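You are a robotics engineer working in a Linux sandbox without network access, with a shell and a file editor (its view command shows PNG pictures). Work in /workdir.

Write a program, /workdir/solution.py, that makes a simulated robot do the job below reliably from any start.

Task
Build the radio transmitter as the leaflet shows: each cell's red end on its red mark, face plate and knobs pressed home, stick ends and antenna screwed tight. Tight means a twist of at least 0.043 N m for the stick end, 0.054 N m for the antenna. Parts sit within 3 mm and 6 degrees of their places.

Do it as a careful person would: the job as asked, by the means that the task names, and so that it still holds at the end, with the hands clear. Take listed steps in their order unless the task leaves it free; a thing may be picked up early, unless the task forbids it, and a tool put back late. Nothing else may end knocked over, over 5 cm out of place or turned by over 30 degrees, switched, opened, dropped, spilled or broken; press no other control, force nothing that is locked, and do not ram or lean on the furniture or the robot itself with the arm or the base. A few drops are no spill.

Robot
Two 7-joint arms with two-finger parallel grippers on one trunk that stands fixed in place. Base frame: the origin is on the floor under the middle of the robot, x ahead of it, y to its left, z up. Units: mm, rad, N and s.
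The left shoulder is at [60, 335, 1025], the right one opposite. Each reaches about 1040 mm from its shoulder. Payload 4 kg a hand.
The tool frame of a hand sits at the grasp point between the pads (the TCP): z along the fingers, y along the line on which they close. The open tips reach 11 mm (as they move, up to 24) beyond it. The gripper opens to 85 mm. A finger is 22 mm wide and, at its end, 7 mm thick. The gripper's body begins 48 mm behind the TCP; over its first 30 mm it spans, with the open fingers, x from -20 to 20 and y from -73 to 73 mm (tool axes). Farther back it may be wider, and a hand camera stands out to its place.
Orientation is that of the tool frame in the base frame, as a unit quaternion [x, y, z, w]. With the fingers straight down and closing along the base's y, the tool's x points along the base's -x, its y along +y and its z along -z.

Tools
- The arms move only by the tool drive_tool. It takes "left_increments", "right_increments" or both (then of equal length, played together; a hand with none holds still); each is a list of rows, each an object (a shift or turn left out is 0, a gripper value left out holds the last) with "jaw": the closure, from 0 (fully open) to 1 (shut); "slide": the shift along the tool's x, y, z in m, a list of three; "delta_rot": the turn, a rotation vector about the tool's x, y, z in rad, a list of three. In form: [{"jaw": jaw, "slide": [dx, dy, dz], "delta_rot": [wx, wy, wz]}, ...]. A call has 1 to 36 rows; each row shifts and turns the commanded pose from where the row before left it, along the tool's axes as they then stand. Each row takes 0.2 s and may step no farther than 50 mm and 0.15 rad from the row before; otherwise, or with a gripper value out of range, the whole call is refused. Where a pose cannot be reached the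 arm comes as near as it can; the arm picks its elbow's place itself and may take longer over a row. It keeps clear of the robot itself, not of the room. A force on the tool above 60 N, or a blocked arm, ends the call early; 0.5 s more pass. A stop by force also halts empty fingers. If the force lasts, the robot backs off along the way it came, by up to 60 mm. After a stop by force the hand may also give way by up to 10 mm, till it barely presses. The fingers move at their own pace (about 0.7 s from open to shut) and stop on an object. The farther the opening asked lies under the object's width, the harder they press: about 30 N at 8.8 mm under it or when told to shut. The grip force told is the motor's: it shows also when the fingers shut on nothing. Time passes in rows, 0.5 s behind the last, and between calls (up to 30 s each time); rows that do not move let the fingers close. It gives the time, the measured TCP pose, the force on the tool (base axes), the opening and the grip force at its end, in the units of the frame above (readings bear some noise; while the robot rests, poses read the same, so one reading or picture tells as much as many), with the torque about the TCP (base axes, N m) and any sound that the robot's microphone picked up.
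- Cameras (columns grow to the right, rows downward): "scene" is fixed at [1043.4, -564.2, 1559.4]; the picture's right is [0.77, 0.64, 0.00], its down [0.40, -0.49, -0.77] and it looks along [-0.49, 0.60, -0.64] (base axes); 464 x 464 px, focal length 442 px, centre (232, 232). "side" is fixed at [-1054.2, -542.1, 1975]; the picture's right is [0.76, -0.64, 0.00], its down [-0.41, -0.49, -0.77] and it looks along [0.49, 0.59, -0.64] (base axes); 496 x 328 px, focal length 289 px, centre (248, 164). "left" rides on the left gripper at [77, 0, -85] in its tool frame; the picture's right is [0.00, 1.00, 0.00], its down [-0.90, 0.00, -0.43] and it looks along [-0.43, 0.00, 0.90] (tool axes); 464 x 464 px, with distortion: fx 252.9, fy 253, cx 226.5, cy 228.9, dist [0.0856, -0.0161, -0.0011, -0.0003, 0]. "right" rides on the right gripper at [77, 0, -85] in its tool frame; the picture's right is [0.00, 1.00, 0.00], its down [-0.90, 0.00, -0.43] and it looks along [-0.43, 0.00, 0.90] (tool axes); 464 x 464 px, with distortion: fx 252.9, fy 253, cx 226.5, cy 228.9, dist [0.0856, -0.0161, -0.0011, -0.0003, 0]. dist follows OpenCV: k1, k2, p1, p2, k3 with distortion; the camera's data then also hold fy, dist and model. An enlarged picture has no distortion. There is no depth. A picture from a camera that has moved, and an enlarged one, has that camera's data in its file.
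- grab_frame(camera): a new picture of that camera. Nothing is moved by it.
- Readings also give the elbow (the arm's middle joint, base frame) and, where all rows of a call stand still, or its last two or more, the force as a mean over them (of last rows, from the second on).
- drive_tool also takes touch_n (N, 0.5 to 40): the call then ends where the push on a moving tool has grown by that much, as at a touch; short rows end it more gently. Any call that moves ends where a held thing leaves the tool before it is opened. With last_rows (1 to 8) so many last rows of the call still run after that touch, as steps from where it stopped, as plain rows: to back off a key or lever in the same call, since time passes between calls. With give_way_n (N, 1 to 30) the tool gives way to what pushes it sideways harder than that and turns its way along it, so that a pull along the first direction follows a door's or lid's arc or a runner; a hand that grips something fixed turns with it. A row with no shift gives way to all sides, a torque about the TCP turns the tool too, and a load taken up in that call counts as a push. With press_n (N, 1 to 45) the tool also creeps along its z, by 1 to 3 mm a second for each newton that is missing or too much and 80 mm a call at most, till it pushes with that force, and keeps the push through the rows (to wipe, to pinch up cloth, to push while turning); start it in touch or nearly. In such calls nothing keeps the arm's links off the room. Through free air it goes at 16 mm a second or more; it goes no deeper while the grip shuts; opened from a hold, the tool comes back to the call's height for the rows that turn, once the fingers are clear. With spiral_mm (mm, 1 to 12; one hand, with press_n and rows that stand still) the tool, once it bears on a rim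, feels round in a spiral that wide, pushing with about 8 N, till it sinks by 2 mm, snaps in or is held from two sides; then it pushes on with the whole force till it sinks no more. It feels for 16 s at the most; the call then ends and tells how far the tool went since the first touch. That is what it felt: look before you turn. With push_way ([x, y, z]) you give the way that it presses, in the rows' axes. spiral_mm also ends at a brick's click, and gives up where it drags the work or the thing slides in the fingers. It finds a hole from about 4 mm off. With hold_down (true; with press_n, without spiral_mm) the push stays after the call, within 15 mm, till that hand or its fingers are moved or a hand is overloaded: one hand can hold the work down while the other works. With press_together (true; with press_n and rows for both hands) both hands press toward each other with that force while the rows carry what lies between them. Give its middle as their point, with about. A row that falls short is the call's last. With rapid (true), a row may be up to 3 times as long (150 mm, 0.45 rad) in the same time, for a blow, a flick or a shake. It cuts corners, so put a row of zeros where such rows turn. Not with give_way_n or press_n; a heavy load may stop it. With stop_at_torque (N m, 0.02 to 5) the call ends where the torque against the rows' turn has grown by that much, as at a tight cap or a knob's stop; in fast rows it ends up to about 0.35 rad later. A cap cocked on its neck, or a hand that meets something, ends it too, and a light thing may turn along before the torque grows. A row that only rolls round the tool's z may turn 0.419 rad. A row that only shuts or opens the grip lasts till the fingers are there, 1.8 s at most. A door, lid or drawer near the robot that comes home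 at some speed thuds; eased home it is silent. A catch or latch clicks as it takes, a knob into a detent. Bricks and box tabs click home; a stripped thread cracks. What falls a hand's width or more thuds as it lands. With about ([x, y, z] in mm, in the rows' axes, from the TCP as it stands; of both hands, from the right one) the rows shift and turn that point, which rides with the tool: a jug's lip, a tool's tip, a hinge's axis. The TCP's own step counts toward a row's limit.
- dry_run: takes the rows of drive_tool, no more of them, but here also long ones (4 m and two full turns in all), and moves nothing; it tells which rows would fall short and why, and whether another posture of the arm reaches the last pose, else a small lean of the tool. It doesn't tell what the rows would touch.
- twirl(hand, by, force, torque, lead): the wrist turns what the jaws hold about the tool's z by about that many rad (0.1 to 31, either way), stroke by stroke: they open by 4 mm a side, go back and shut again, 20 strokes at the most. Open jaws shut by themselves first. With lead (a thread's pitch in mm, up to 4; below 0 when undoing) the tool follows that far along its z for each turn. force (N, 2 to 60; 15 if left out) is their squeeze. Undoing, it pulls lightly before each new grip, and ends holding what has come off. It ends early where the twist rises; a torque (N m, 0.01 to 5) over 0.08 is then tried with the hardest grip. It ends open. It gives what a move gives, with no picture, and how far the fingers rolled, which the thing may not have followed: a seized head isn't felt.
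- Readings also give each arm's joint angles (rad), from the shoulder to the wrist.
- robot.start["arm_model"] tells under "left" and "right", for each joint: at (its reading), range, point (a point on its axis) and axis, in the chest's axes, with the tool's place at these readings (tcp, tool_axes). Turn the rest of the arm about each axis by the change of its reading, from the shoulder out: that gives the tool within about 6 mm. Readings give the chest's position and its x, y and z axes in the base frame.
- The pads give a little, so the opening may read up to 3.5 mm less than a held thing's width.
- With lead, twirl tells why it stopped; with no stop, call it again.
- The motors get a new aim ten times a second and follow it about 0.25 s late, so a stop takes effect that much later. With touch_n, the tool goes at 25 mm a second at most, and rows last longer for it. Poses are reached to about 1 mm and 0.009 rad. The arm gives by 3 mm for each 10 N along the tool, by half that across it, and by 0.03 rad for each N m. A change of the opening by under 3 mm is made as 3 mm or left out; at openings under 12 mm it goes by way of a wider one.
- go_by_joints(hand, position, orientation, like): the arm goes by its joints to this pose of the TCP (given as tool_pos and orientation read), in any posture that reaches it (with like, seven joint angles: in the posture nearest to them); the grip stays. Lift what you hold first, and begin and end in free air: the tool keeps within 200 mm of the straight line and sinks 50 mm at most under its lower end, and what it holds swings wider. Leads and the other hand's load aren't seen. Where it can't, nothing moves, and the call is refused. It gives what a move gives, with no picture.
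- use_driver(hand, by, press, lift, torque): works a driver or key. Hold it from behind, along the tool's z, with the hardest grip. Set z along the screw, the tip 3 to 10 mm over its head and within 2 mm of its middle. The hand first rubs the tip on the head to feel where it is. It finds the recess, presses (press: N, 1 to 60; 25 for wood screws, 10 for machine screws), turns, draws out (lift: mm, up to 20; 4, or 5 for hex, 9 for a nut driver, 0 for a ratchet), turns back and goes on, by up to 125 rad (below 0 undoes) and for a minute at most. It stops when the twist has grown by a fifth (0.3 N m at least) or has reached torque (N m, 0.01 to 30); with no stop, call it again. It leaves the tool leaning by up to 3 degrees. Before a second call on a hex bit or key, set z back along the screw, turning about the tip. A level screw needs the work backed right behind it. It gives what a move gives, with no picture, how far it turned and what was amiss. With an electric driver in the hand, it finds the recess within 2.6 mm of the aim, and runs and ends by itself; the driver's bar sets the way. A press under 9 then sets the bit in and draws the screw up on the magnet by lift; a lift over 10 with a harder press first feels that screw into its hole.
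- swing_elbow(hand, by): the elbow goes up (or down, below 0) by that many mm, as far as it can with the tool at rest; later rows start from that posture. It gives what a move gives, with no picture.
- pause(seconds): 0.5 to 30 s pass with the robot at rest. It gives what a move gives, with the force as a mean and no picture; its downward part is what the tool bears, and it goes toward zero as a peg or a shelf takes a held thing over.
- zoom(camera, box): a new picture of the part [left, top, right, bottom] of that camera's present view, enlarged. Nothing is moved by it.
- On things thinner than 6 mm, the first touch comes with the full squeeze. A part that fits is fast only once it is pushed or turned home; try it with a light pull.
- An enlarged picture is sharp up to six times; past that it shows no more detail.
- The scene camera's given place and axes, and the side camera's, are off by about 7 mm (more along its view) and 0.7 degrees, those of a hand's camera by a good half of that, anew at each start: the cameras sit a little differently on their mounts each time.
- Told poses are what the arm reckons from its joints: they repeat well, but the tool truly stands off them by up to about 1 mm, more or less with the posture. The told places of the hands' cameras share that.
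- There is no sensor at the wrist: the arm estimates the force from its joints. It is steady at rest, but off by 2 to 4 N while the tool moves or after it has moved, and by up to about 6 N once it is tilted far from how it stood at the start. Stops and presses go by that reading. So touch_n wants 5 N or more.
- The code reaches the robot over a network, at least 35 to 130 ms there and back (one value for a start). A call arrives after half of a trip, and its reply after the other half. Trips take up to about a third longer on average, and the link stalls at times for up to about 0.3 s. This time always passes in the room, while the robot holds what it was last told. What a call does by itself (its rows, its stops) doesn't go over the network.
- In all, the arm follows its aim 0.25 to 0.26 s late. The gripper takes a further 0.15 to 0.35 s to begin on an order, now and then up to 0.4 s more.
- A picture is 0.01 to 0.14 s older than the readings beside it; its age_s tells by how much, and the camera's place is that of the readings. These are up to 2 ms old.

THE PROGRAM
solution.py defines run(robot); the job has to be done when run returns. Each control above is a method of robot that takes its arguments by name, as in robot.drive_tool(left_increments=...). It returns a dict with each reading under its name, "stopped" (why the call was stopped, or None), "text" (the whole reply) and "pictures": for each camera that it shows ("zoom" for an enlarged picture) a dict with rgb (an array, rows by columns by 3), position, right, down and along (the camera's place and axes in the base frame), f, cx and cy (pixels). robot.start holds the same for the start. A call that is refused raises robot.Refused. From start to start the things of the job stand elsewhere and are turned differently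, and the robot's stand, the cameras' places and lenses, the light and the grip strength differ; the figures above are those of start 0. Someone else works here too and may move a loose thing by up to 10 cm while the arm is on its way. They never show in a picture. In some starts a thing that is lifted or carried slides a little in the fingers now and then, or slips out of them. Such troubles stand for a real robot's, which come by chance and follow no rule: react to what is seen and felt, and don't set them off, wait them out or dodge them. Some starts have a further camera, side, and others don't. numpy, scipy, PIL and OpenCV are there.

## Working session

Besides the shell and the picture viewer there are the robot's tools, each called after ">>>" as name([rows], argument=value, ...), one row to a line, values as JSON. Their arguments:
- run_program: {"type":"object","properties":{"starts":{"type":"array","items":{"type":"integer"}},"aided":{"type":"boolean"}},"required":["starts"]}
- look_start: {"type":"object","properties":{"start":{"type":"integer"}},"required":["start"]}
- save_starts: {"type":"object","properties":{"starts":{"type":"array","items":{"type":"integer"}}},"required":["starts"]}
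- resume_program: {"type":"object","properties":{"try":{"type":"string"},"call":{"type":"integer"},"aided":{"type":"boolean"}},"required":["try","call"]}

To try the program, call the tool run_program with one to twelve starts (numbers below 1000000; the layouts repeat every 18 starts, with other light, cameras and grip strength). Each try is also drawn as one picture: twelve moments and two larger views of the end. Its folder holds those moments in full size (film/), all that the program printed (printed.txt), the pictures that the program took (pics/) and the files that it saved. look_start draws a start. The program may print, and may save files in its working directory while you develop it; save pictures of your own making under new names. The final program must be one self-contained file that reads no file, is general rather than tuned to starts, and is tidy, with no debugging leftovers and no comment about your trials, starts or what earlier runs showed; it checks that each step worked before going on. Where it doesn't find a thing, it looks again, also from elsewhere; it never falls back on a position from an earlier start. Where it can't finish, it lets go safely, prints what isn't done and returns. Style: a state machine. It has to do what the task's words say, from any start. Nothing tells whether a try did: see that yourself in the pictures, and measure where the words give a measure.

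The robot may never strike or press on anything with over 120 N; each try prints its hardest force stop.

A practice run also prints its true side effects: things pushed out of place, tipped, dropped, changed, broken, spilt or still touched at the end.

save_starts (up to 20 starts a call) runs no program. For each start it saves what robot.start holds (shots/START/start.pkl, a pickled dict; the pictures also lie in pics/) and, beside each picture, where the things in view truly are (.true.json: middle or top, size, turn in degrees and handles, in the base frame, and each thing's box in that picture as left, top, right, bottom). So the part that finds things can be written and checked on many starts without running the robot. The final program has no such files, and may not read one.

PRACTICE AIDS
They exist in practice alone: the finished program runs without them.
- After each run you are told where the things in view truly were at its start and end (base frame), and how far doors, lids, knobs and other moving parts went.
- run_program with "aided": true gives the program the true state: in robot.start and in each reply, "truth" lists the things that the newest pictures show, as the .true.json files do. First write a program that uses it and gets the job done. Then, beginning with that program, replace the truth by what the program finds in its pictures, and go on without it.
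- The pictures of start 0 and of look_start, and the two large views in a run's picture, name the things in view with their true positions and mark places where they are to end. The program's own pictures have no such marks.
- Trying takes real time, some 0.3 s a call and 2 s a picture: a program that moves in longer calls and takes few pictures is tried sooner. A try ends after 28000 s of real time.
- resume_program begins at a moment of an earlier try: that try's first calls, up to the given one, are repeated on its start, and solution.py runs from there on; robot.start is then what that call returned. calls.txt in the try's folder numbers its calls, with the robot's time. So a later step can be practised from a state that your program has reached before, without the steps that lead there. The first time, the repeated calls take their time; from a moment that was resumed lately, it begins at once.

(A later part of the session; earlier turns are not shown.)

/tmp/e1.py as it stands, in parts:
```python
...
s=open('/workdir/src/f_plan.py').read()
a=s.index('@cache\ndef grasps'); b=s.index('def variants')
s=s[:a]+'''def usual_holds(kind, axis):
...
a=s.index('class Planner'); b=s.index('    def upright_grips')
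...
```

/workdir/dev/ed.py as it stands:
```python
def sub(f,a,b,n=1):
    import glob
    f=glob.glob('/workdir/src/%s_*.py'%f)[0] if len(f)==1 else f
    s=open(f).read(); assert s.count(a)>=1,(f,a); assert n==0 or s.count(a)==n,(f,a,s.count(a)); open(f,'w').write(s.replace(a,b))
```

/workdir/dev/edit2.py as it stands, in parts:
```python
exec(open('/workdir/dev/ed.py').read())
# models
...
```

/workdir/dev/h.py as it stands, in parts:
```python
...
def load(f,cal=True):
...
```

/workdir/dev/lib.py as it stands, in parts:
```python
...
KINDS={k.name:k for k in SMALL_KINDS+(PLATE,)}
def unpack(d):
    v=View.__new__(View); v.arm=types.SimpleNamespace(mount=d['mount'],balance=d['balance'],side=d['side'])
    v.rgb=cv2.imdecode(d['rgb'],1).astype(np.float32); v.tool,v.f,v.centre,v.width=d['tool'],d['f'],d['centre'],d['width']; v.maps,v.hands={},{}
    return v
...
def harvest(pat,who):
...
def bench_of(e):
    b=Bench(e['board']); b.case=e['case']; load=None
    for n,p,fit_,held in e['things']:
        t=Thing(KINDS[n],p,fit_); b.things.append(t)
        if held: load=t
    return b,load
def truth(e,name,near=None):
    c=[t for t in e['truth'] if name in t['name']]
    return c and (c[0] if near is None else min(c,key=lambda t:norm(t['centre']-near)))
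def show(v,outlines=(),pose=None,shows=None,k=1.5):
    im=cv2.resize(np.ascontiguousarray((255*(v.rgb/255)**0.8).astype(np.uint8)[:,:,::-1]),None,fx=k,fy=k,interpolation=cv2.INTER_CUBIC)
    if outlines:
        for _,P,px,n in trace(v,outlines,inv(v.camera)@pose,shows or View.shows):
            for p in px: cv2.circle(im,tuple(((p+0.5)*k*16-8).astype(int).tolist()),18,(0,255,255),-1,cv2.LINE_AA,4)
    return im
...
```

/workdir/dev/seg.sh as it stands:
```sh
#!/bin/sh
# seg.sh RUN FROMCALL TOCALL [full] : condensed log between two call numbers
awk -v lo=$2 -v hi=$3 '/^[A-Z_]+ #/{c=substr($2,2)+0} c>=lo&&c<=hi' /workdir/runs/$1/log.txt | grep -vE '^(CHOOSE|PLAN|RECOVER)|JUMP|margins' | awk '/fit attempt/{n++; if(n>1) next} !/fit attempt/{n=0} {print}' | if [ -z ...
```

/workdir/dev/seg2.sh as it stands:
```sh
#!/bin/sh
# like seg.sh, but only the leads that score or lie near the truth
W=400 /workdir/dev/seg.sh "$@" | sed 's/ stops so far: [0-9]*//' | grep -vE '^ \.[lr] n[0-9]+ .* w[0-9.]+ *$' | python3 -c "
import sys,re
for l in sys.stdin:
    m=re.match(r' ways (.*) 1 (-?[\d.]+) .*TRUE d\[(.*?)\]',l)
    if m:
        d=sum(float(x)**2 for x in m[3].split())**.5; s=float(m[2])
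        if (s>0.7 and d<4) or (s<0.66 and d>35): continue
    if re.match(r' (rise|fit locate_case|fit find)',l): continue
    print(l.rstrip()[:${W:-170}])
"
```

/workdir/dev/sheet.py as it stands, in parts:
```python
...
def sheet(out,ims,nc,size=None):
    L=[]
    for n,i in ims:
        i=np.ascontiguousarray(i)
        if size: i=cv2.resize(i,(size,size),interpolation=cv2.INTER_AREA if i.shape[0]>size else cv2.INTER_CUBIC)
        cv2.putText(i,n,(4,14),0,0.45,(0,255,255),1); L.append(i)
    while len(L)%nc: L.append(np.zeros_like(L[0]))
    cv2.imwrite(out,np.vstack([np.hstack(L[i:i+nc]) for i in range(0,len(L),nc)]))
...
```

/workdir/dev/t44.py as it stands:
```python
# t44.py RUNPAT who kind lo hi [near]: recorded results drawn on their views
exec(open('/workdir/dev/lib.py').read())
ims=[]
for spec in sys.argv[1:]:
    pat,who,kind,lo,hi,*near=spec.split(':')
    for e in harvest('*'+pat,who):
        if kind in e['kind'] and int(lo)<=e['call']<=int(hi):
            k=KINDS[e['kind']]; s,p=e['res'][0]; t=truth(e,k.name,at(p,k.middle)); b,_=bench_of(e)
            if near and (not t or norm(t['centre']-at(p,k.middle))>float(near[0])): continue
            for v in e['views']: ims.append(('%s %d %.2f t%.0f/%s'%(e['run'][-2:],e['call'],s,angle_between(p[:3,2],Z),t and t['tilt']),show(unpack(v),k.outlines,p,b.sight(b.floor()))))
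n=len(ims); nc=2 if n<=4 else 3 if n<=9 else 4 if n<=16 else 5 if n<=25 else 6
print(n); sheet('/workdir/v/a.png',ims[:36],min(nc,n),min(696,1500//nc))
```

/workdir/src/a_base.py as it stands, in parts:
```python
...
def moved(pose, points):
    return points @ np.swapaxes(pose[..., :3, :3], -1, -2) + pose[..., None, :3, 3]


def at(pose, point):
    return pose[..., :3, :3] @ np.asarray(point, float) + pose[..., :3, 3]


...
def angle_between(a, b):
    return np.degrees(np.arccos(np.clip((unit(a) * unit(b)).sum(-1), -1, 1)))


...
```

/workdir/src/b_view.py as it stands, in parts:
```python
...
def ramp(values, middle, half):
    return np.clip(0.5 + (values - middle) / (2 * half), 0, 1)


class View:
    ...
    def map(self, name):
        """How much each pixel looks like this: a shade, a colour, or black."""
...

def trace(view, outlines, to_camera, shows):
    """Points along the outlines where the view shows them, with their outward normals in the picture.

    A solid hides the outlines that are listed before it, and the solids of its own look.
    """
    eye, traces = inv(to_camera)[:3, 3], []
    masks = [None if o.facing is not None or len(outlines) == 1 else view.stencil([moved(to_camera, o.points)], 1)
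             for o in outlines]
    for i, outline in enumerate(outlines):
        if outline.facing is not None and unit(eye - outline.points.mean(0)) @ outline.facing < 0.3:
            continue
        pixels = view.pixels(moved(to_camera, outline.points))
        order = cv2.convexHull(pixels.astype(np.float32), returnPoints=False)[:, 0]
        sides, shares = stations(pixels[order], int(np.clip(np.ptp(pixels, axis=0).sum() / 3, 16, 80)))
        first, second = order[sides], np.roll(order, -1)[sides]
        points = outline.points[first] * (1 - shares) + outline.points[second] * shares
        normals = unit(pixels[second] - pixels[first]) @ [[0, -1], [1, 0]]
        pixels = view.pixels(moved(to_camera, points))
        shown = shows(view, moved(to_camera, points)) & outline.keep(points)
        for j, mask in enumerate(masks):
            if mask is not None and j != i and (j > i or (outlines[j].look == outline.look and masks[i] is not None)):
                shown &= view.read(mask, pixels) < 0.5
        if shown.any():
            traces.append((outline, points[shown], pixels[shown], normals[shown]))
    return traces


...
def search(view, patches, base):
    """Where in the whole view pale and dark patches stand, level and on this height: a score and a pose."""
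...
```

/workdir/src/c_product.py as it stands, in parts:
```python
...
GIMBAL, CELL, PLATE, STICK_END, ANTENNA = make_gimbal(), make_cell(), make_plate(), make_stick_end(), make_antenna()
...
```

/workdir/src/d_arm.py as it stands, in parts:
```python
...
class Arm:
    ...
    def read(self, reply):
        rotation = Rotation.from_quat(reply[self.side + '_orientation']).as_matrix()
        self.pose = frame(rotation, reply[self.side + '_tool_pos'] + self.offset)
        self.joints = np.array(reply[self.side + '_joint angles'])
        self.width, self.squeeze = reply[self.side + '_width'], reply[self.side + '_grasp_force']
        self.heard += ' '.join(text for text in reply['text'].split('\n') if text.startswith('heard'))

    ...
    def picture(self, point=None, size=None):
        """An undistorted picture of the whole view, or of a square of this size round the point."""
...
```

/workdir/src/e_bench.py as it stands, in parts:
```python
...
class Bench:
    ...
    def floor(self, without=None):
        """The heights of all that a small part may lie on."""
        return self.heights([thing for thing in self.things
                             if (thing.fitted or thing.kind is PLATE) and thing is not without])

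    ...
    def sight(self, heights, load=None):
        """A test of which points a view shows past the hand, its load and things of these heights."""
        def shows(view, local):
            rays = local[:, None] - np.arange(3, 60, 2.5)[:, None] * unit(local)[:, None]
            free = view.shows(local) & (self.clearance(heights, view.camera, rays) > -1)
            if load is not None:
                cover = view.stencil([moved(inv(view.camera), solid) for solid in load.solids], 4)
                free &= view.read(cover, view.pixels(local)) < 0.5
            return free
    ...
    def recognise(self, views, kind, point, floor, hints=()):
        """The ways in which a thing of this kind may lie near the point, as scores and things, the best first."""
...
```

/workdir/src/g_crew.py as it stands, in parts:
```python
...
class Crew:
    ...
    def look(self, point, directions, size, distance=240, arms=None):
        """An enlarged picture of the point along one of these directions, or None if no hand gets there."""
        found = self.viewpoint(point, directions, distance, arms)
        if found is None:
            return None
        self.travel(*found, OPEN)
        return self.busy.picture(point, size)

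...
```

```bash
cd /workdir; cp -r src src_v4; for r in 92 98 99; do python - <<EOF
exec(open('/workdir/dev/lib.py').read())
for who in ('lead','inspect'):
    for e in harvest('027_start$r',who):
        if 'gimbal' in e['kind']:
            k=KINDS[e['kind']]; s,p=e['res'][0]; t=truth(e,k.name,at(p,k.middle))
            if t and t['tilt']>30 and norm(t['centre']-at(p,k.middle))<45: print($r,who,e['call'],'%.2f'%s,at(p,k.middle)-t['centre'],t['centre'],t['tilt'],t['yaw'], 'tilt %.0f'%angle_between(p[:3,2],Z), e.get('point'))
EOF
done; cat dev/t36.py dev/t39.py dev/sheet.py
```

```text
92 lead 176 0.69 [1.7  0.28 2.2 ] [708.0, 102.0, 783.0] 90 -146.0 tilt 92 [669.15 101.49 781.76]
92 lead 177 0.28 [-0.23 -1.17 -4.19] [708.0, 102.0, 783.0] 90 -146.0 tilt 90 [714.73 102.89 781.76]
92 lead 178 0.27 [14.2   6.36 -4.19] [708.0, 102.0, 783.0] 90 -146.0 tilt 90 [761.28 102.13 781.76]
92 lead 189 0.72 [ 1.65 -0.91  1.74] [708.0, 102.0, 783.0] 90 -146.0 tilt 122 [711.15 104.19 781.76]
92 lead 234 0.23 [ 1.73  1.37 -4.19] [708.0, 102.0, 783.0] 90 -146.0 tilt 90 [714.01 104.34 781.76]
92 lead 235 0.32 [ 1.98  1.89 -4.19] [708.0, 102.0, 783.0] 90 -146.0 tilt 90 [761.68 101.86 781.76]
92 lead 244 0.50 [ 1.9  -1.89 -2.5 ] [708.0, 102.0, 783.0] 90 -146.0 tilt 92 [713.43 104.95 781.76]
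92 lead 252 0.60 [ 16.66 -23.73  10.45] [708.0, 102.0, 783.0] 90 -146.0 tilt 92 [725.55  71.36 781.76]
92 lead 340 0.90 [ 1.04 -0.85  0.76] [756.0, 158.0, 787.0] 60 91.0 tilt 60 [760.32 156.66 781.76]
92 lead 378 0.16 [-30.45  -1.72   0.8 ] [701.0, 101.0, 783.0] 90 -132.0 tilt 90 [619.61 101.63 781.76]
92 lead 379 0.22 [-41.59   3.18   0.81] [701.0, 101.0, 783.0] 90 -132.0 tilt 90 [708.77 102.18 781.76]
92 lead 380 0.23 [30.09  4.67 -5.12] [701.0, 101.0, 783.0] 90 -132.0 tilt 90 [762.25  97.09 781.76]
92 lead 392 0.11 [ 20.82 -34.14  -5.13] [701.0, 101.0, 783.0] 90 -132.0 tilt 90 [726.52  66.47 781.76]
92 lead 435 0.50 [-32.88  27.2    7.69] [756.0, 158.0, 787.0] 60 91.0 tilt 0 [731.03 197.16 781.76]
92 lead 451 0.63 [ 2.66 -1.45  1.11] [701.0, 101.0, 783.0] 90 -132.0 tilt 90 [699.44 102.64 781.76]
92 lead 470 0.85 [ 0.95 -0.6   0.49] [756.0, 158.0, 787.0] 60 91.0 tilt 60 [759.22 156.94 781.76]
92 lead 508 0.17 [-40.34  -6.84   0.81] [701.0, 101.0, 783.0] 90 -132.0 tilt 90 [707.85 102.98 781.76]
92 lead 510 0.34 [17.7   8.42  5.41] [701.0, 101.0, 783.0] 90 -132.0 tilt 83 [760.55  97.96 781.76]
92 lead 562 0.47 [-32.92  27.     7.45] [756.0, 158.0, 787.0] 60 91.0 tilt 0 [731.22 197.6  781.76]
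92 lead 578 0.85 [ 2.68 -1.86  0.87] [701.0, 101.0, 783.0] 90 -132.0 tilt 90 [698.75 102.38 781.76]
92 inspect 193 0.48 [ 1.63 -1.5  -1.81] [708.0, 102.0, 783.0] 90 -146.0 tilt 111 None
92 inspect 463 0.82 [ 0.99 -0.2  -0.18] [756.0, 158.0, 787.0] 60 91.0 tilt 60 None
92 inspect 593 0.78 [ 0.87 -0.42 -0.07] [756.0, 158.0, 787.0] 60 91.0 tilt 60 None
92 inspect 625 0.86 [ 1.17 -1.42 -0.69] [760.0, 159.0, 787.0] 58 91.0 tilt 58 None
98 lead 287 0.83 [ 0.3  -1.01 -1.04] [716.0, 15.0, 782.0] 90 -12.0 tilt 92 [715.98  23.52 781.79]
98 lead 352 0.81 [ 0.32 -0.95 -1.13] [716.0, 15.0, 782.0] 90 -12.0 tilt 92 [715.44  22.14 781.79]
98 lead 362 0.43 [ -3.08 -38.32  13.51] [716.0, 15.0, 782.0] 90 -12.0 tilt 77 [712.94 -21.91 781.79]
98 lead 467 0.38 [ -1.6  -23.9   -5.32] [716.0, 15.0, 782.0] 90 -12.0 tilt 90 [714.41 -19.04 781.79]
98 lead 468 0.84 [ 0.48 -0.83 -1.09] [716.0, 15.0, 782.0] 90 -12.0 tilt 92 [715.8   23.65 781.79]
98 lead 485 0.23 [-10.21 -35.93  -5.31] [716.0, 15.0, 782.0] 90 -12.0 tilt 90 [713.68 -19.78 781.79]
98 lead 586 0.84 [ 0.4  -0.93 -1.15] [716.0, 15.0, 782.0] 90 -12.0 tilt 92 [716.04  23.31 781.79]
98 lead 596 0.27 [ -5.31 -38.58  -5.33] [716.0, 15.0, 782.0] 90 -12.0 tilt 90 [712.83 -21.8  781.79]
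98 lead 607 0.34 [ -2.64 -43.23  12.04] [716.0, 15.0, 782.0] 90 -12.0 tilt 109 [713.92 -28.31 781.79]
98 lead 614 0.41 [ 30.67 -32.38  -5.31] [716.0, 15.0, 782.0] 90 -12.0 tilt 90 [743.99 -20.6  781.79]
98 lead 620 0.22 [ -5.38 -38.96  -5.32] [716.0, 15.0, 782.0] 90 -12.0 tilt 90 [705.12 -21.33 781.79]
98 inspect 291 0.65 [ 0.07 -0.18 -1.09] [716.0, 15.0, 782.0] 90 -12.0 tilt 90 None
99 lead 252 0.18 [-1.08 17.61 -3.84] [733.0, 102.0, 786.0] 90 -58.0 tilt 0 [736.33 122.2  781.79]
99 inspect 310 0.93 [ 0.65  0.14 -0.3 ] [725.0, -160.0, 773.0] 90 -179.0 tilt 90 None
99 inspect 335 0.87 [ 0.85  0.49 -0.31] [737.0, -160.0, 773.0] 90 -180.0 tilt 90 None
exec(open('/workdir/dev/lib.py').read())
import time
for e in entries(sys.argv[1]):
    b,_=bench_of(e); kind=KINDS[e['kind']]; views=[unpack(v) for v in e['views']]
    point=at(e['start'],kind.middle); t=truth(e,kind.name,point)
    me=min((x for x in b.things if x.kind is kind),key=lambda x:norm(x.middle-point)); floor=b.floor(me)
    if not t: continue
    t0=time.time(); point=me.middle
    ways=b.recognise(views,kind,point,floor)
    def D(s,p):
        tilt=angle_between(p[:3,2],Z); d=at(p,kind.middle)-t['centre']
        tt=t['tilt']+(90 if kind is CELL else 0)*0
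        return '%.2f t%.0f d%.1f'%(s,tilt,norm(d))
    old=e['res'][0]; new=(ways[0][0],ways[0][1].pose)
    dv=deviation(Thing(kind,old[1]),new[1])
    flag=old[0]<1.06 or new[0]<1.06 or dv[2]>8
    if flag: print(e['run'],e['call'],kind.name,len(views),'true t',t['tilt'],np.array(t['centre']),'| old',D(*old),'| new',D(*new),'diff %.0f'%dv[2],'%.0fs'%(time.time()-t0),flush=True)
exec(open('/workdir/dev/lib.py').read())
import time
only=sys.argv[2] if len(sys.argv)>2 else ''
T=0
for e in entries(sys.argv[1]):
    if only not in e['kind']: continue
    b,_=bench_of(e); kind=KINDS[e['kind']]; views=[unpack(v) for v in e['views']]
    floor=b.floor(); t0=time.time()
    ways=b.recognise(views,kind,e['point'],floor); T+=time.time()-t0
    def D(s,p):
        t=truth(e,kind.name,at(p,kind.middle)); d=norm(at(p,kind.middle)-t['centre']) if t else 999
        sh=views[0].shows(moved(inv(views[0].camera)@p,kind.skin)).mean()
        return s*sh>0.7,d,'%.2f*%.2f t%.0f/%s d%.1f'%(s,sh,angle_between(p[:3,2],Z),t and t['tilt'],d)
    o=D(*e['res'][0]); n=D(ways[0][0],ways[0][1].pose)
    if only or o[0]!=n[0] or (n[0] and n[1]>3) or (o[0] and o[1]>3): print(e['run'],e['call'],kind.name,'| old',o[2],'| new',n[2],flush=True)
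print('time',T)
import sys,pickle,cv2,numpy as np,re
def sheet(out,ims,nc,size=None):
    L=[]
    for n,i in ims:
        i=np.ascontiguousarray(i)
        if size: i=cv2.resize(i,(size,size),interpolation=cv2.INTER_AREA if i.shape[0]>size else cv2.INTER_CUBIC)
        cv2.putText(i,n,(4,14),0,0.45,(0,255,255),1); L.append(i)
    while len(L)%nc: L.append(np.zeros_like(L[0]))
    cv2.imwrite(out,np.vstack([np.hstack(L[i:i+nc]) for i in range(0,len(L),nc)]))
if __name__=='__main__':
    out,nc,size,pat=sys.argv[1],int(sys.argv[2]),int(sys.argv[3]),sys.argv[4]
    ims=[]
    for f in sys.argv[5:]:
        d=pickle.load(open(f,'rb'))
        ims+=[(f.split('/')[-2][9:]+' '+k,v['rgb'][:,:,::-1]) for k,v in d.items() if re.search(pat,k) and k not in('things','start')]
    print(len(ims),ims[0][1].shape); sheet(out,ims,nc,size)
```

```bash
cd /workdir; python dev/t44.py 027_start92:lead:gimbal:176:178 027_start92:lead:gimbal:189:189 027_start92:inspect:gimbal:193:193 027_start98:inspect:gimbal:291:291 027_start99:lead:gimbal:252:252
```

```text
9
```

View /workdir/v/a.png

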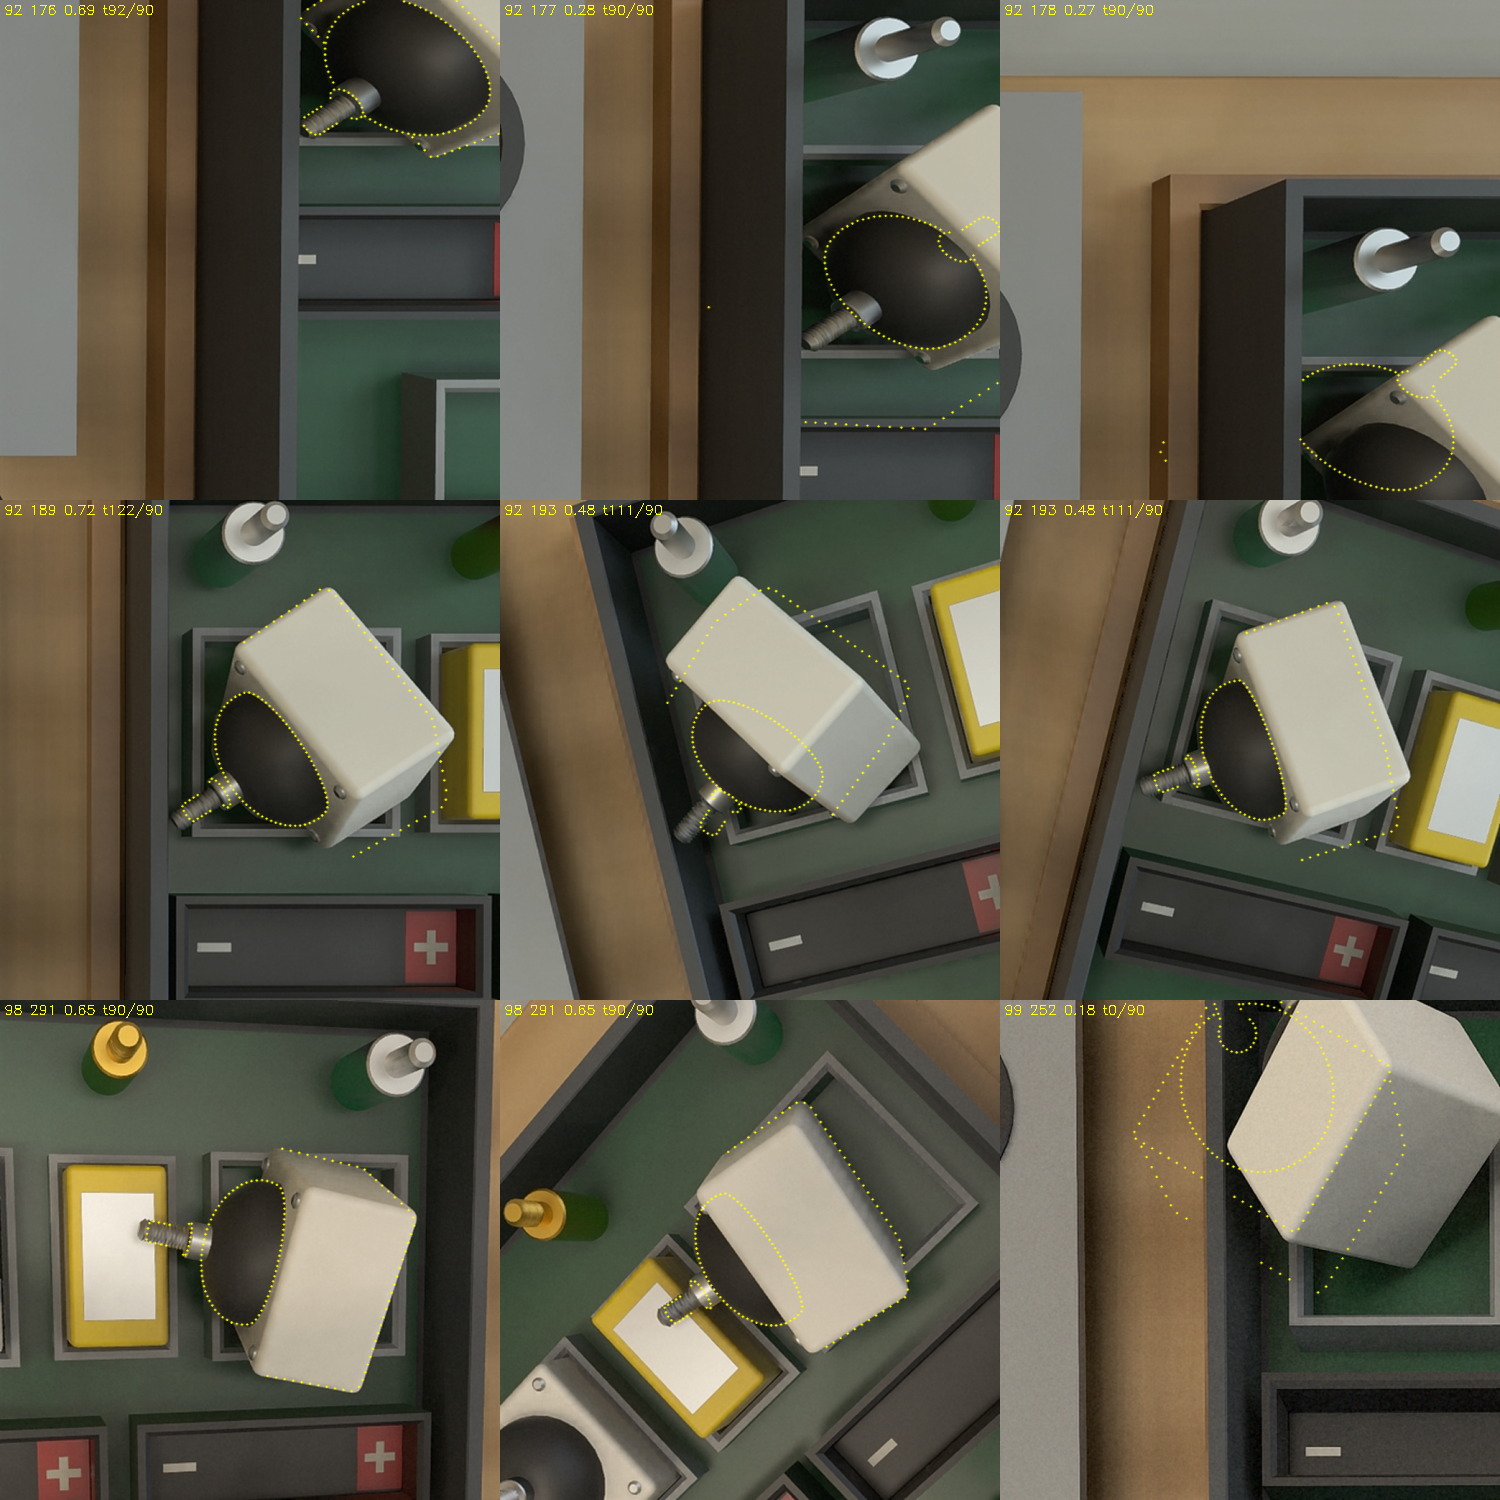

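```bash
cd /workdir; python - <<'EOF'
exec(open('/workdir/dev/ed.py').read())
sub('b','''def trace(view, outlines, to_camera, shows):
    """Points along the outlines where the view shows them, with their outward normals in the picture.

    A solid hides the outlines that are listed before it, and the solids of its own look.
    """
''','''def hides(solid, other, eye):
    """Whether a solid hides an outline that is stacked with it along z; solids of one look merge."""
    low, high, level = solid.points[:, 2].min(), solid.points[:, 2].max(), other.points[:, 2].mean()
    return level < low < eye[2] or eye[2] < high < level or (other.facing is None and other.look == solid.look)


def trace(view, outlines, to_camera, shows):
    """Points along the outlines where the view shows them, with their outward normals in the picture."""
''')
sub('b','''        for j, mask in enumerate(masks):
            if mask is not None and j != i and (j > i or (outlines[j].look == outline.look and masks[i] is not None)):
''','''        for solid, mask in zip(outlines, masks):
            if mask is not None and solid is not outline and hides(solid, outline, eye):
''')
sub('b','''    for i, outline in enumerate(outlines):
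        if outline.facing''','''    for outline in outlines:
        if outline.facing''')
EOF
cat > dev/t46.py <<'EOF'
# t46.py RUNPAT who kind: recognise again on harvested views
exec(open('/workdir/dev/lib.py').read())
import time
pat,who,only=sys.argv[1:4]; near=float(sys.argv[4]) if len(sys.argv)>4 else 1e9; T=0; ims=[]
for e in harvest(pat,who):
    if only not in e['kind']: continue
    b,_=bench_of(e); kind=KINDS[e['kind']]; views=[unpack(v) for v in e['views']]
    if who=='lead': point,floor,hints=e['point'],b.floor(),[]
    else:
        point=at(e['start'],kind.middle); me=min((x for x in b.things if x.kind is kind),key=lambda x:norm(x.middle-point)); floor=b.floor(me); point=me.middle; hints=[me.pose]
    t=truth(e,kind.name,point)
    if near<1e9 and (not t or norm((t['centre']-point)[:2])>near or (e['res'][0][0]>1.0)): continue
    t0=time.time(); ways=b.recognise(views,kind,point,floor,hints); T+=time.time()-t0
    def D(s,p):
        t=truth(e,kind.name,at(p,kind.middle)); d=norm(at(p,kind.middle)-t['centre']) if t else 999
        sh=views[0].shows(moved(inv(views[0].camera)@p,kind.skin)).mean()
        return s*sh>0.7,d,'%.2f*%.2f t%.0f/%s d%.1f'%(s,sh,angle_between(p[:3,2],Z),t and t['tilt'],d)
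    o=D(*e['res'][0]); n=D(ways[0][0],ways[0][1].pose)
    if near<1e9 or o[0]!=n[0] or (n[0] and n[1]>3) or (o[0] and o[1]>3):
        print(e['run'][-2:],e['call'],kind.name,'| old',o[2],'| new',n[2],flush=True)
        ims.append(('%s %d %s'%(e['run'][-2:],e['call'],n[2]),show(views[0],kind.outlines,ways[0][1].pose,b.sight(floor))))
print('time %.0f'%T)
n=len(ims); nc=2 if n<=4 else 3 if n<=9 else 4 if n<=16 else 5 if n<=25 else 6
if n: sheet('/workdir/v/%s.png'%(sys.argv[5] if len(sys.argv)>5 else 'a'),ims[:36],min(nc,n),min(696,1500//nc))
EOF
python dev/t46.py '027*' inspect gimbal 40
```

```text
92 124 stick gimbal | old 0.96*1.00 t16/16 d1.2 | new 0.96*1.00 t16/16 d1.2
92 193 stick gimbal | old 0.48*1.00 t111/90 d2.9 | new 0.55*1.00 t121/90 d3.9
92 463 stick gimbal | old 0.82*1.00 t60/60 d1.0 | new 0.82*1.00 t60/60 d1.0
92 593 stick gimbal | old 0.78*1.00 t60/60 d1.0 | new 0.78*1.00 t60/60 d1.0
92 625 stick gimbal | old 0.86*1.00 t58/58 d2.0 | new 0.86*1.00 t58/58 d2.0
92 654 stick gimbal | old 0.78*1.00 t15/15 d0.2 | new 0.78*1.00 t15/15 d0.2
95 89 stick gimbal | old 0.99*1.00 t20/21 d1.1 | new 0.99*1.00 t20/21 d1.1
95 171 stick gimbal | old 0.94*1.00 t44/44 d1.6 | new 0.94*1.00 t44/44 d1.6
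96 225 stick gimbal | old 0.98*1.00 t20/21 d0.4 | new 0.98*1.00 t20/21 d0.4
97 195 stick gimbal | old 0.97*1.00 t25/26 d1.1 | new 0.97*1.00 t25/26 d1.1
98 153 stick gimbal | old 0.95*1.00 t16/16 d1.4 | new 0.95*1.00 t16/16 d1.4
98 174 stick gimbal | old 0.95*1.00 t15/16 d1.2 | new 0.95*1.00 t15/16 d1.2
98 291 stick gimbal | old 0.65*1.00 t90/90 d1.1 | new 0.75*1.00 t90/90 d1.1
99 135 stick gimbal | old 0.95*1.00 t15/16 d0.8 | new 0.95*1.00 t15/16 d0.8
99 310 stick gimbal | old 0.93*1.00 t90/90 d0.7 | new 1.03*1.00 t90/90 d0.7
99 335 stick gimbal | old 0.87*1.00 t90/90 d1.0 | new 0.87*1.00 t90/90 d1.0
time 58
```

```bash
cd /workdir; cat dev/t45.py | head -40; dev/seg2.sh 027_start96 330 460 | head -60
```

```text
CARRY #330 t598 cell
 fit attempt cell sup 0.81 d[-0.1 -0.3 -0.3] r[0. 0. -0.] TRUE d[-0.1 -1.5 -0.5] y90 t11
SET_DOWN #333 t603 cell
 .r n5 [560.9 -80.2 793. ] e[-0.5 0.4 -0.2] a0.2 F[0.6 1.9 -1. ] w17.5 touch=7
 .r n8 [561.9 -80.4 783.1] e[0.5 0.2 0.9] a0.1 F[-0.3 2.1 2.1] w17.5 touch=5 STOP8 the force on the tool
INSPECT #337 t609 cell
 ways cell 2 1.07 [561.2 -81.4 760.9] y179.9 t90.0 TRUE d[0.2 -0.4 -0.1] y90 t11
 move cell left w18 gap5.0 c5.3 seat=True lean 0>0 take[561.2 -80.7 782.6] put[664. 85.2 792.6]
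PICK #341 t615 cell
 fit pick cell sup 0.88 d[0.3 0.2 -0.3] r[0. -0. -0.2] TRUE d[0.4 -0.2 -0.4] y90 t11
 .l n8 [559.8 -81.1 782.7] e[-1.6 -0.6 0.4] a0.1 F[-1.5 1.3 2. ] w28.5 touch=7
CARRY #348 t630 cell
 fit attempt cell sup 0.73 d[-0.2 -0. 1.5] r[-0.7 -0. 0. ] TRUE d[0.5 1.4 1.1] y-90 t11
INSERT #351 t637 cell
 .l n6 [665.2 85.2 799. ] e[0.3 0.1 -0.1] a0.2 F[0.1 2.1 1.3] w17.5 touch=6
CHECK #355 t642 cell
 fit seated cell sup 0.93 d[-1. 0.2 1.3] r[0.1 0. 0.4] TRUE d[0.7 1.9 1.6] y-90 t34
SURVEY #357 t645 cell
 ways cell 1 0.62 [613.5 8.3 765.4] y-0.3 t90.0 TRUE d[-8.5 -1.7 -6.6] y-58 t110
 ways cell 1 0.71 [749.5 -1.8 765.4] y-0.4 t90.0 ; 0.62 [749.5 -1.8 765.4] y179.4 t90.0 TRUE d[86.5 -85.8 -5.6] y-90 t34
 ways cell 1 0.66 [613.7 1.3 765.4] y0.3 t90.0 ; 0.59 [613.7 1.3 765.4] y-179.8 t90.0 TRUE d[-8.3 -8.7 -6.6] y-58 t110
 ways cell 1 0.16 [602.7 0.5 765.4] y-149.2 t90.0 ; 0.07 [602.7 0.5 765.4] y31.0 t90.0 TRUE d[-19.3 -9.5 -6.6] y-58 t110
 SETBACK the cell is not to be seen
SURVEY #412 t720 cell
 ways cell 1 0.61 [637.5 100.2 765.4] y-89.5 t90.0 TRUE d[-25.5 16.2 -5.6] y-90 t34
 ways cell 1 0.61 [613.7 9.5 765.4] y179.9 t90.0 TRUE d[-8.3 -0.5 -6.6] y-58 t110
 ways cell 1 0.62 [613.7 -2.1 765.4] y0.4 t90.0 ; 0.61 [613.7 -2.1 765.4] y-179.8 t90.0 TRUE d[-8.3 -12.1 -6.6] y-58 t110
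 ways cell 1 0.15 [602.9 0.7 765.4] y-147.8 t90.0 ; 0.08 [602.9 0.7 765.4] y31.2 t90.0 TRUE d[-19.1 -9.3 -6.6] y-58 t110
 SETBACK the cell is not to be seencat: dev/t45.py: No such file or directory
```

```bash
cd /workdir; cat > dev/t47.py <<'EOF'
exec(open('/workdir/dev/lib.py').read())
ims=[]
def hsv(v):
    rgb = cv2.GaussianBlur(v.rgb, (0, 0), 0.7) * v.arm.balance
    return rgb,cv2.split(cv2.cvtColor(rgb.astype(np.float32), cv2.COLOR_RGB2HSV))
def g(m): return cv2.cvtColor(np.uint8(np.clip(m,0,1)*255),cv2.COLOR_GRAY2BGR)
es=[e for e in harvest('027_start96','lead') if e['kind']=='cell' and 357<e['call']<460]
es=[es[0],es[4]]+[e for e in harvest('027*','inspect') if e['kind']=='cell' and abs(at(e['res'][0][1],CELL.middle)-e['case'][:3,3])[:2].max()<85][:2]+[e for e in harvest('027_start96','inspect') if e['kind']=='cell'][:1]
for e in es:
    v=unpack(e['views'][0]); rgb,(h,s,val)=hsv(v)
    hue=ramp(-abs((h-125+180)%360-180),-40,16)
    ims+=[(e['run'][-2:]+' %d'%e['call'],show(v,k=1)),('green',g(v.map('green'))),('chroma',g(hue*s*val/0.8)),('sat',g(hue*s/0.7))]
sheet('/workdir/v/a.png',ims,4,360)
EOF
python dev/t47.py
```

```text
(no output)
```

View /workdir/v/a.png

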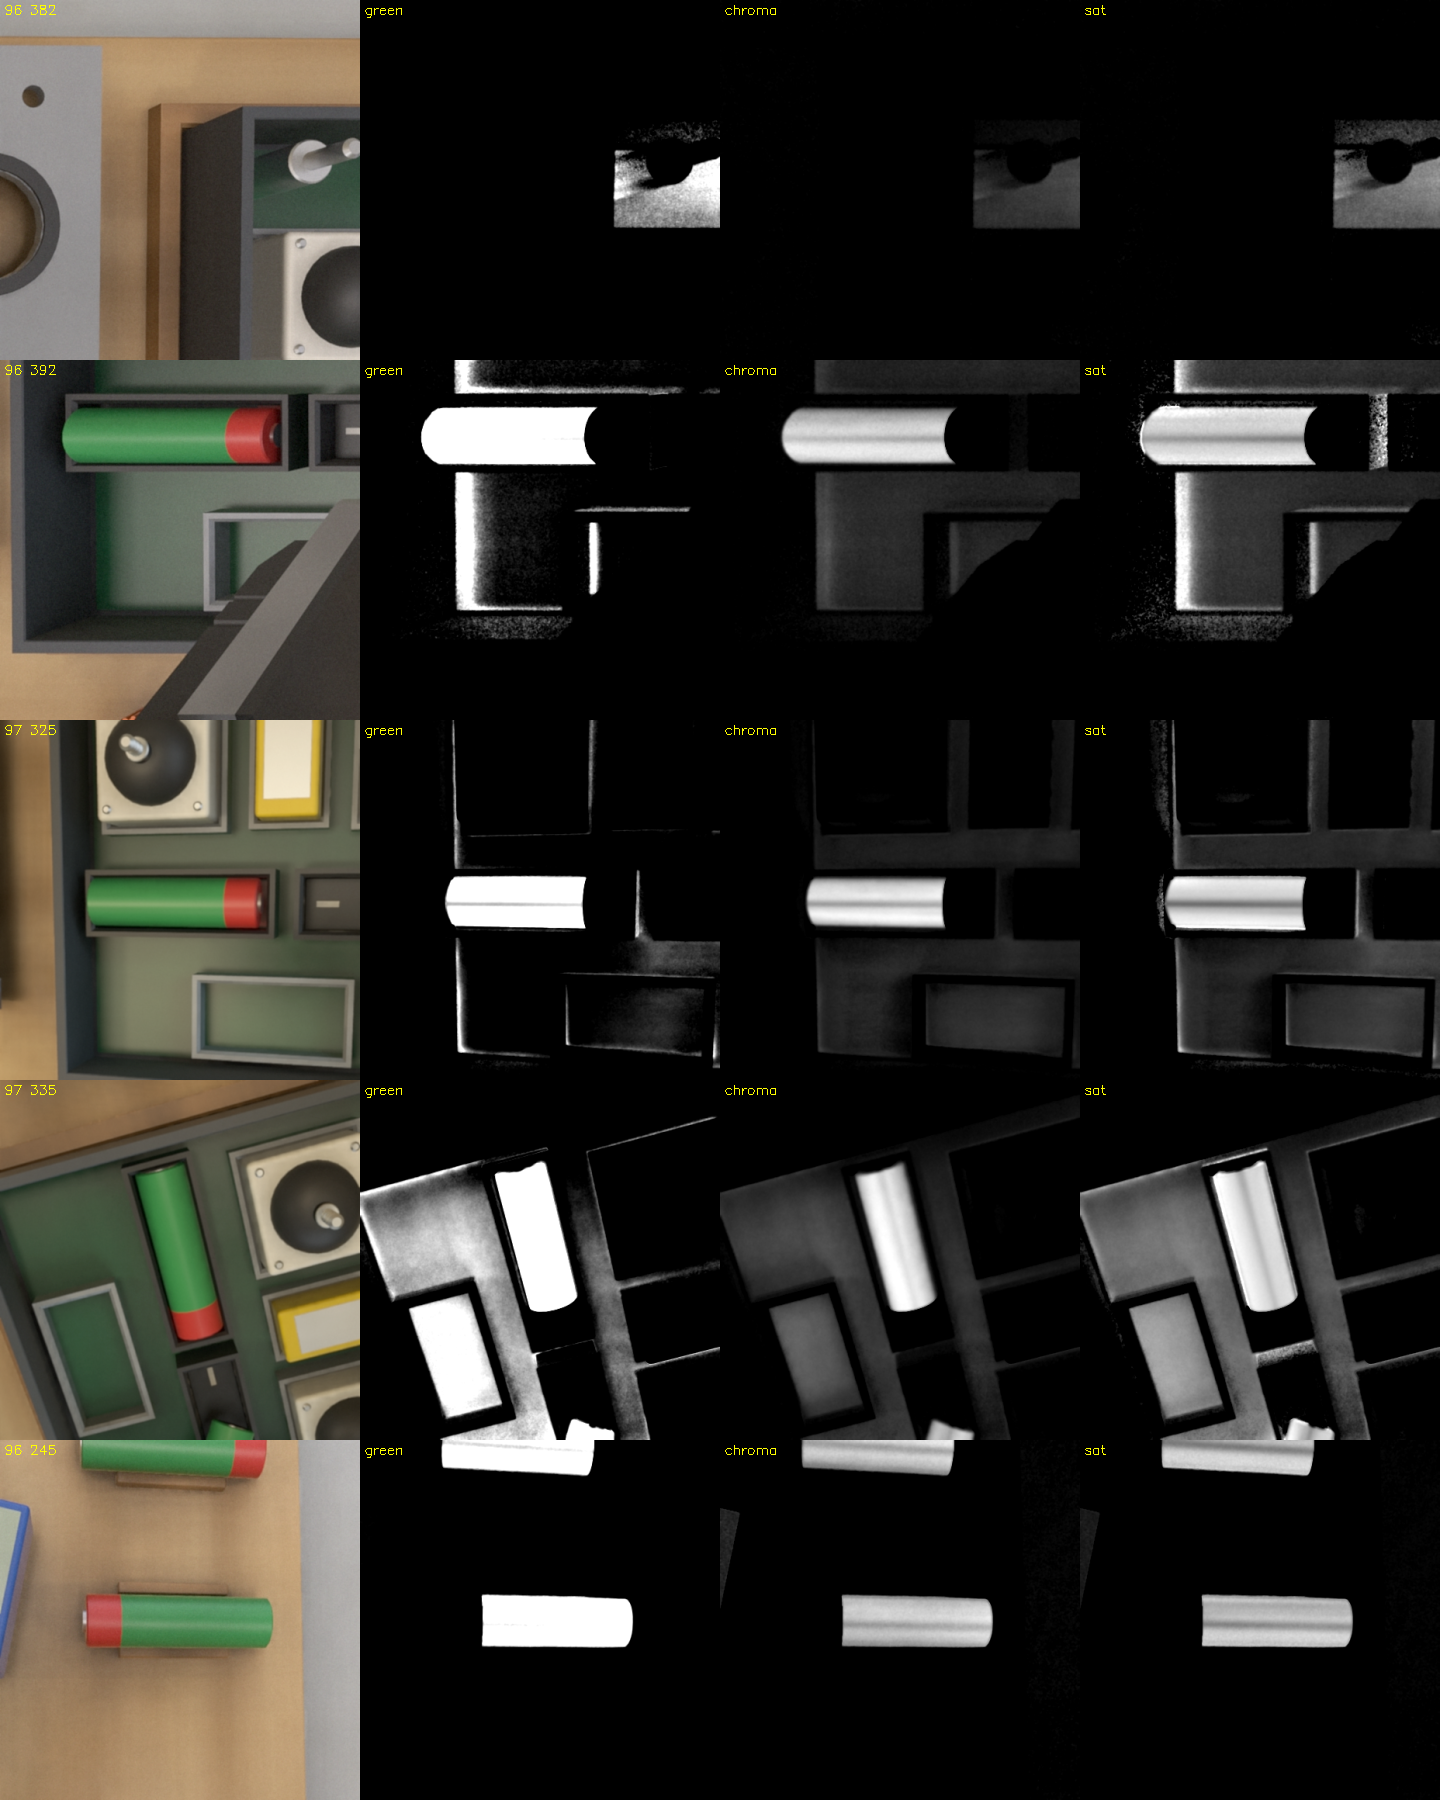

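```bash
cd /workdir; cat > dev/t48.py <<'EOF'
exec(open('/workdir/dev/lib.py').read())
import re
ims=[]
def g(m): return cv2.cvtColor(np.uint8(np.clip(m,0,1)*255),cv2.COLOR_GRAY2BGR)
for d in sorted(glob.glob('/workdir/runs/025*'))+sorted(glob.glob('/workdir/runs/027*'))[2:]:
    log=open(d+'/log.txt').read()
    bal={m[0]:1/np.array(m[1].split(),float) for m in re.findall(r'mount (\w+).*bal \[(.*?)\]',log)}
    m=re.search(r'INSERT #(\d+) t\d+ cell',log)
    if not m: continue
    n=int(m[1]); last=None
    with open(d+'/rec.pkl','rb') as f:
        pickle.load(f)
        for i in range(n):
            name,r=pickle.load(f)
            if name=='zoom': last=r
            if name=='drive_tool' and not isinstance(r,str): side='left' if r['left_grasp_force']>5 else 'right'
    rgb0=cv2.imdecode(last['pictures']['zoom']['rgb'],1).astype(np.float32)
    rgb=cv2.GaussianBlur(rgb0,(0,0),0.7)*bal[side]; h,s,val=cv2.split(cv2.cvtColor(rgb.astype(np.float32),cv2.COLOR_RGB2HSV))
    hue=ramp(-abs((h-125+180)%360-180),-40,16); old=hue*ramp(val,0.2,0.08)*ramp(s,0.25,0.12)
    c=slice(120,344)
    ims+=[(d[-2:],np.uint8(255*(rgb0/255)**0.8)[c,c,::-1]),('old',g(old)[c,c]),('new',g(old*ramp(s*val,0.3,0.15))[c,c])]
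sheet('/workdir/v/a.png',ims[:42],6,240)
EOF
python dev/t48.py
```

```text
(no output)
```

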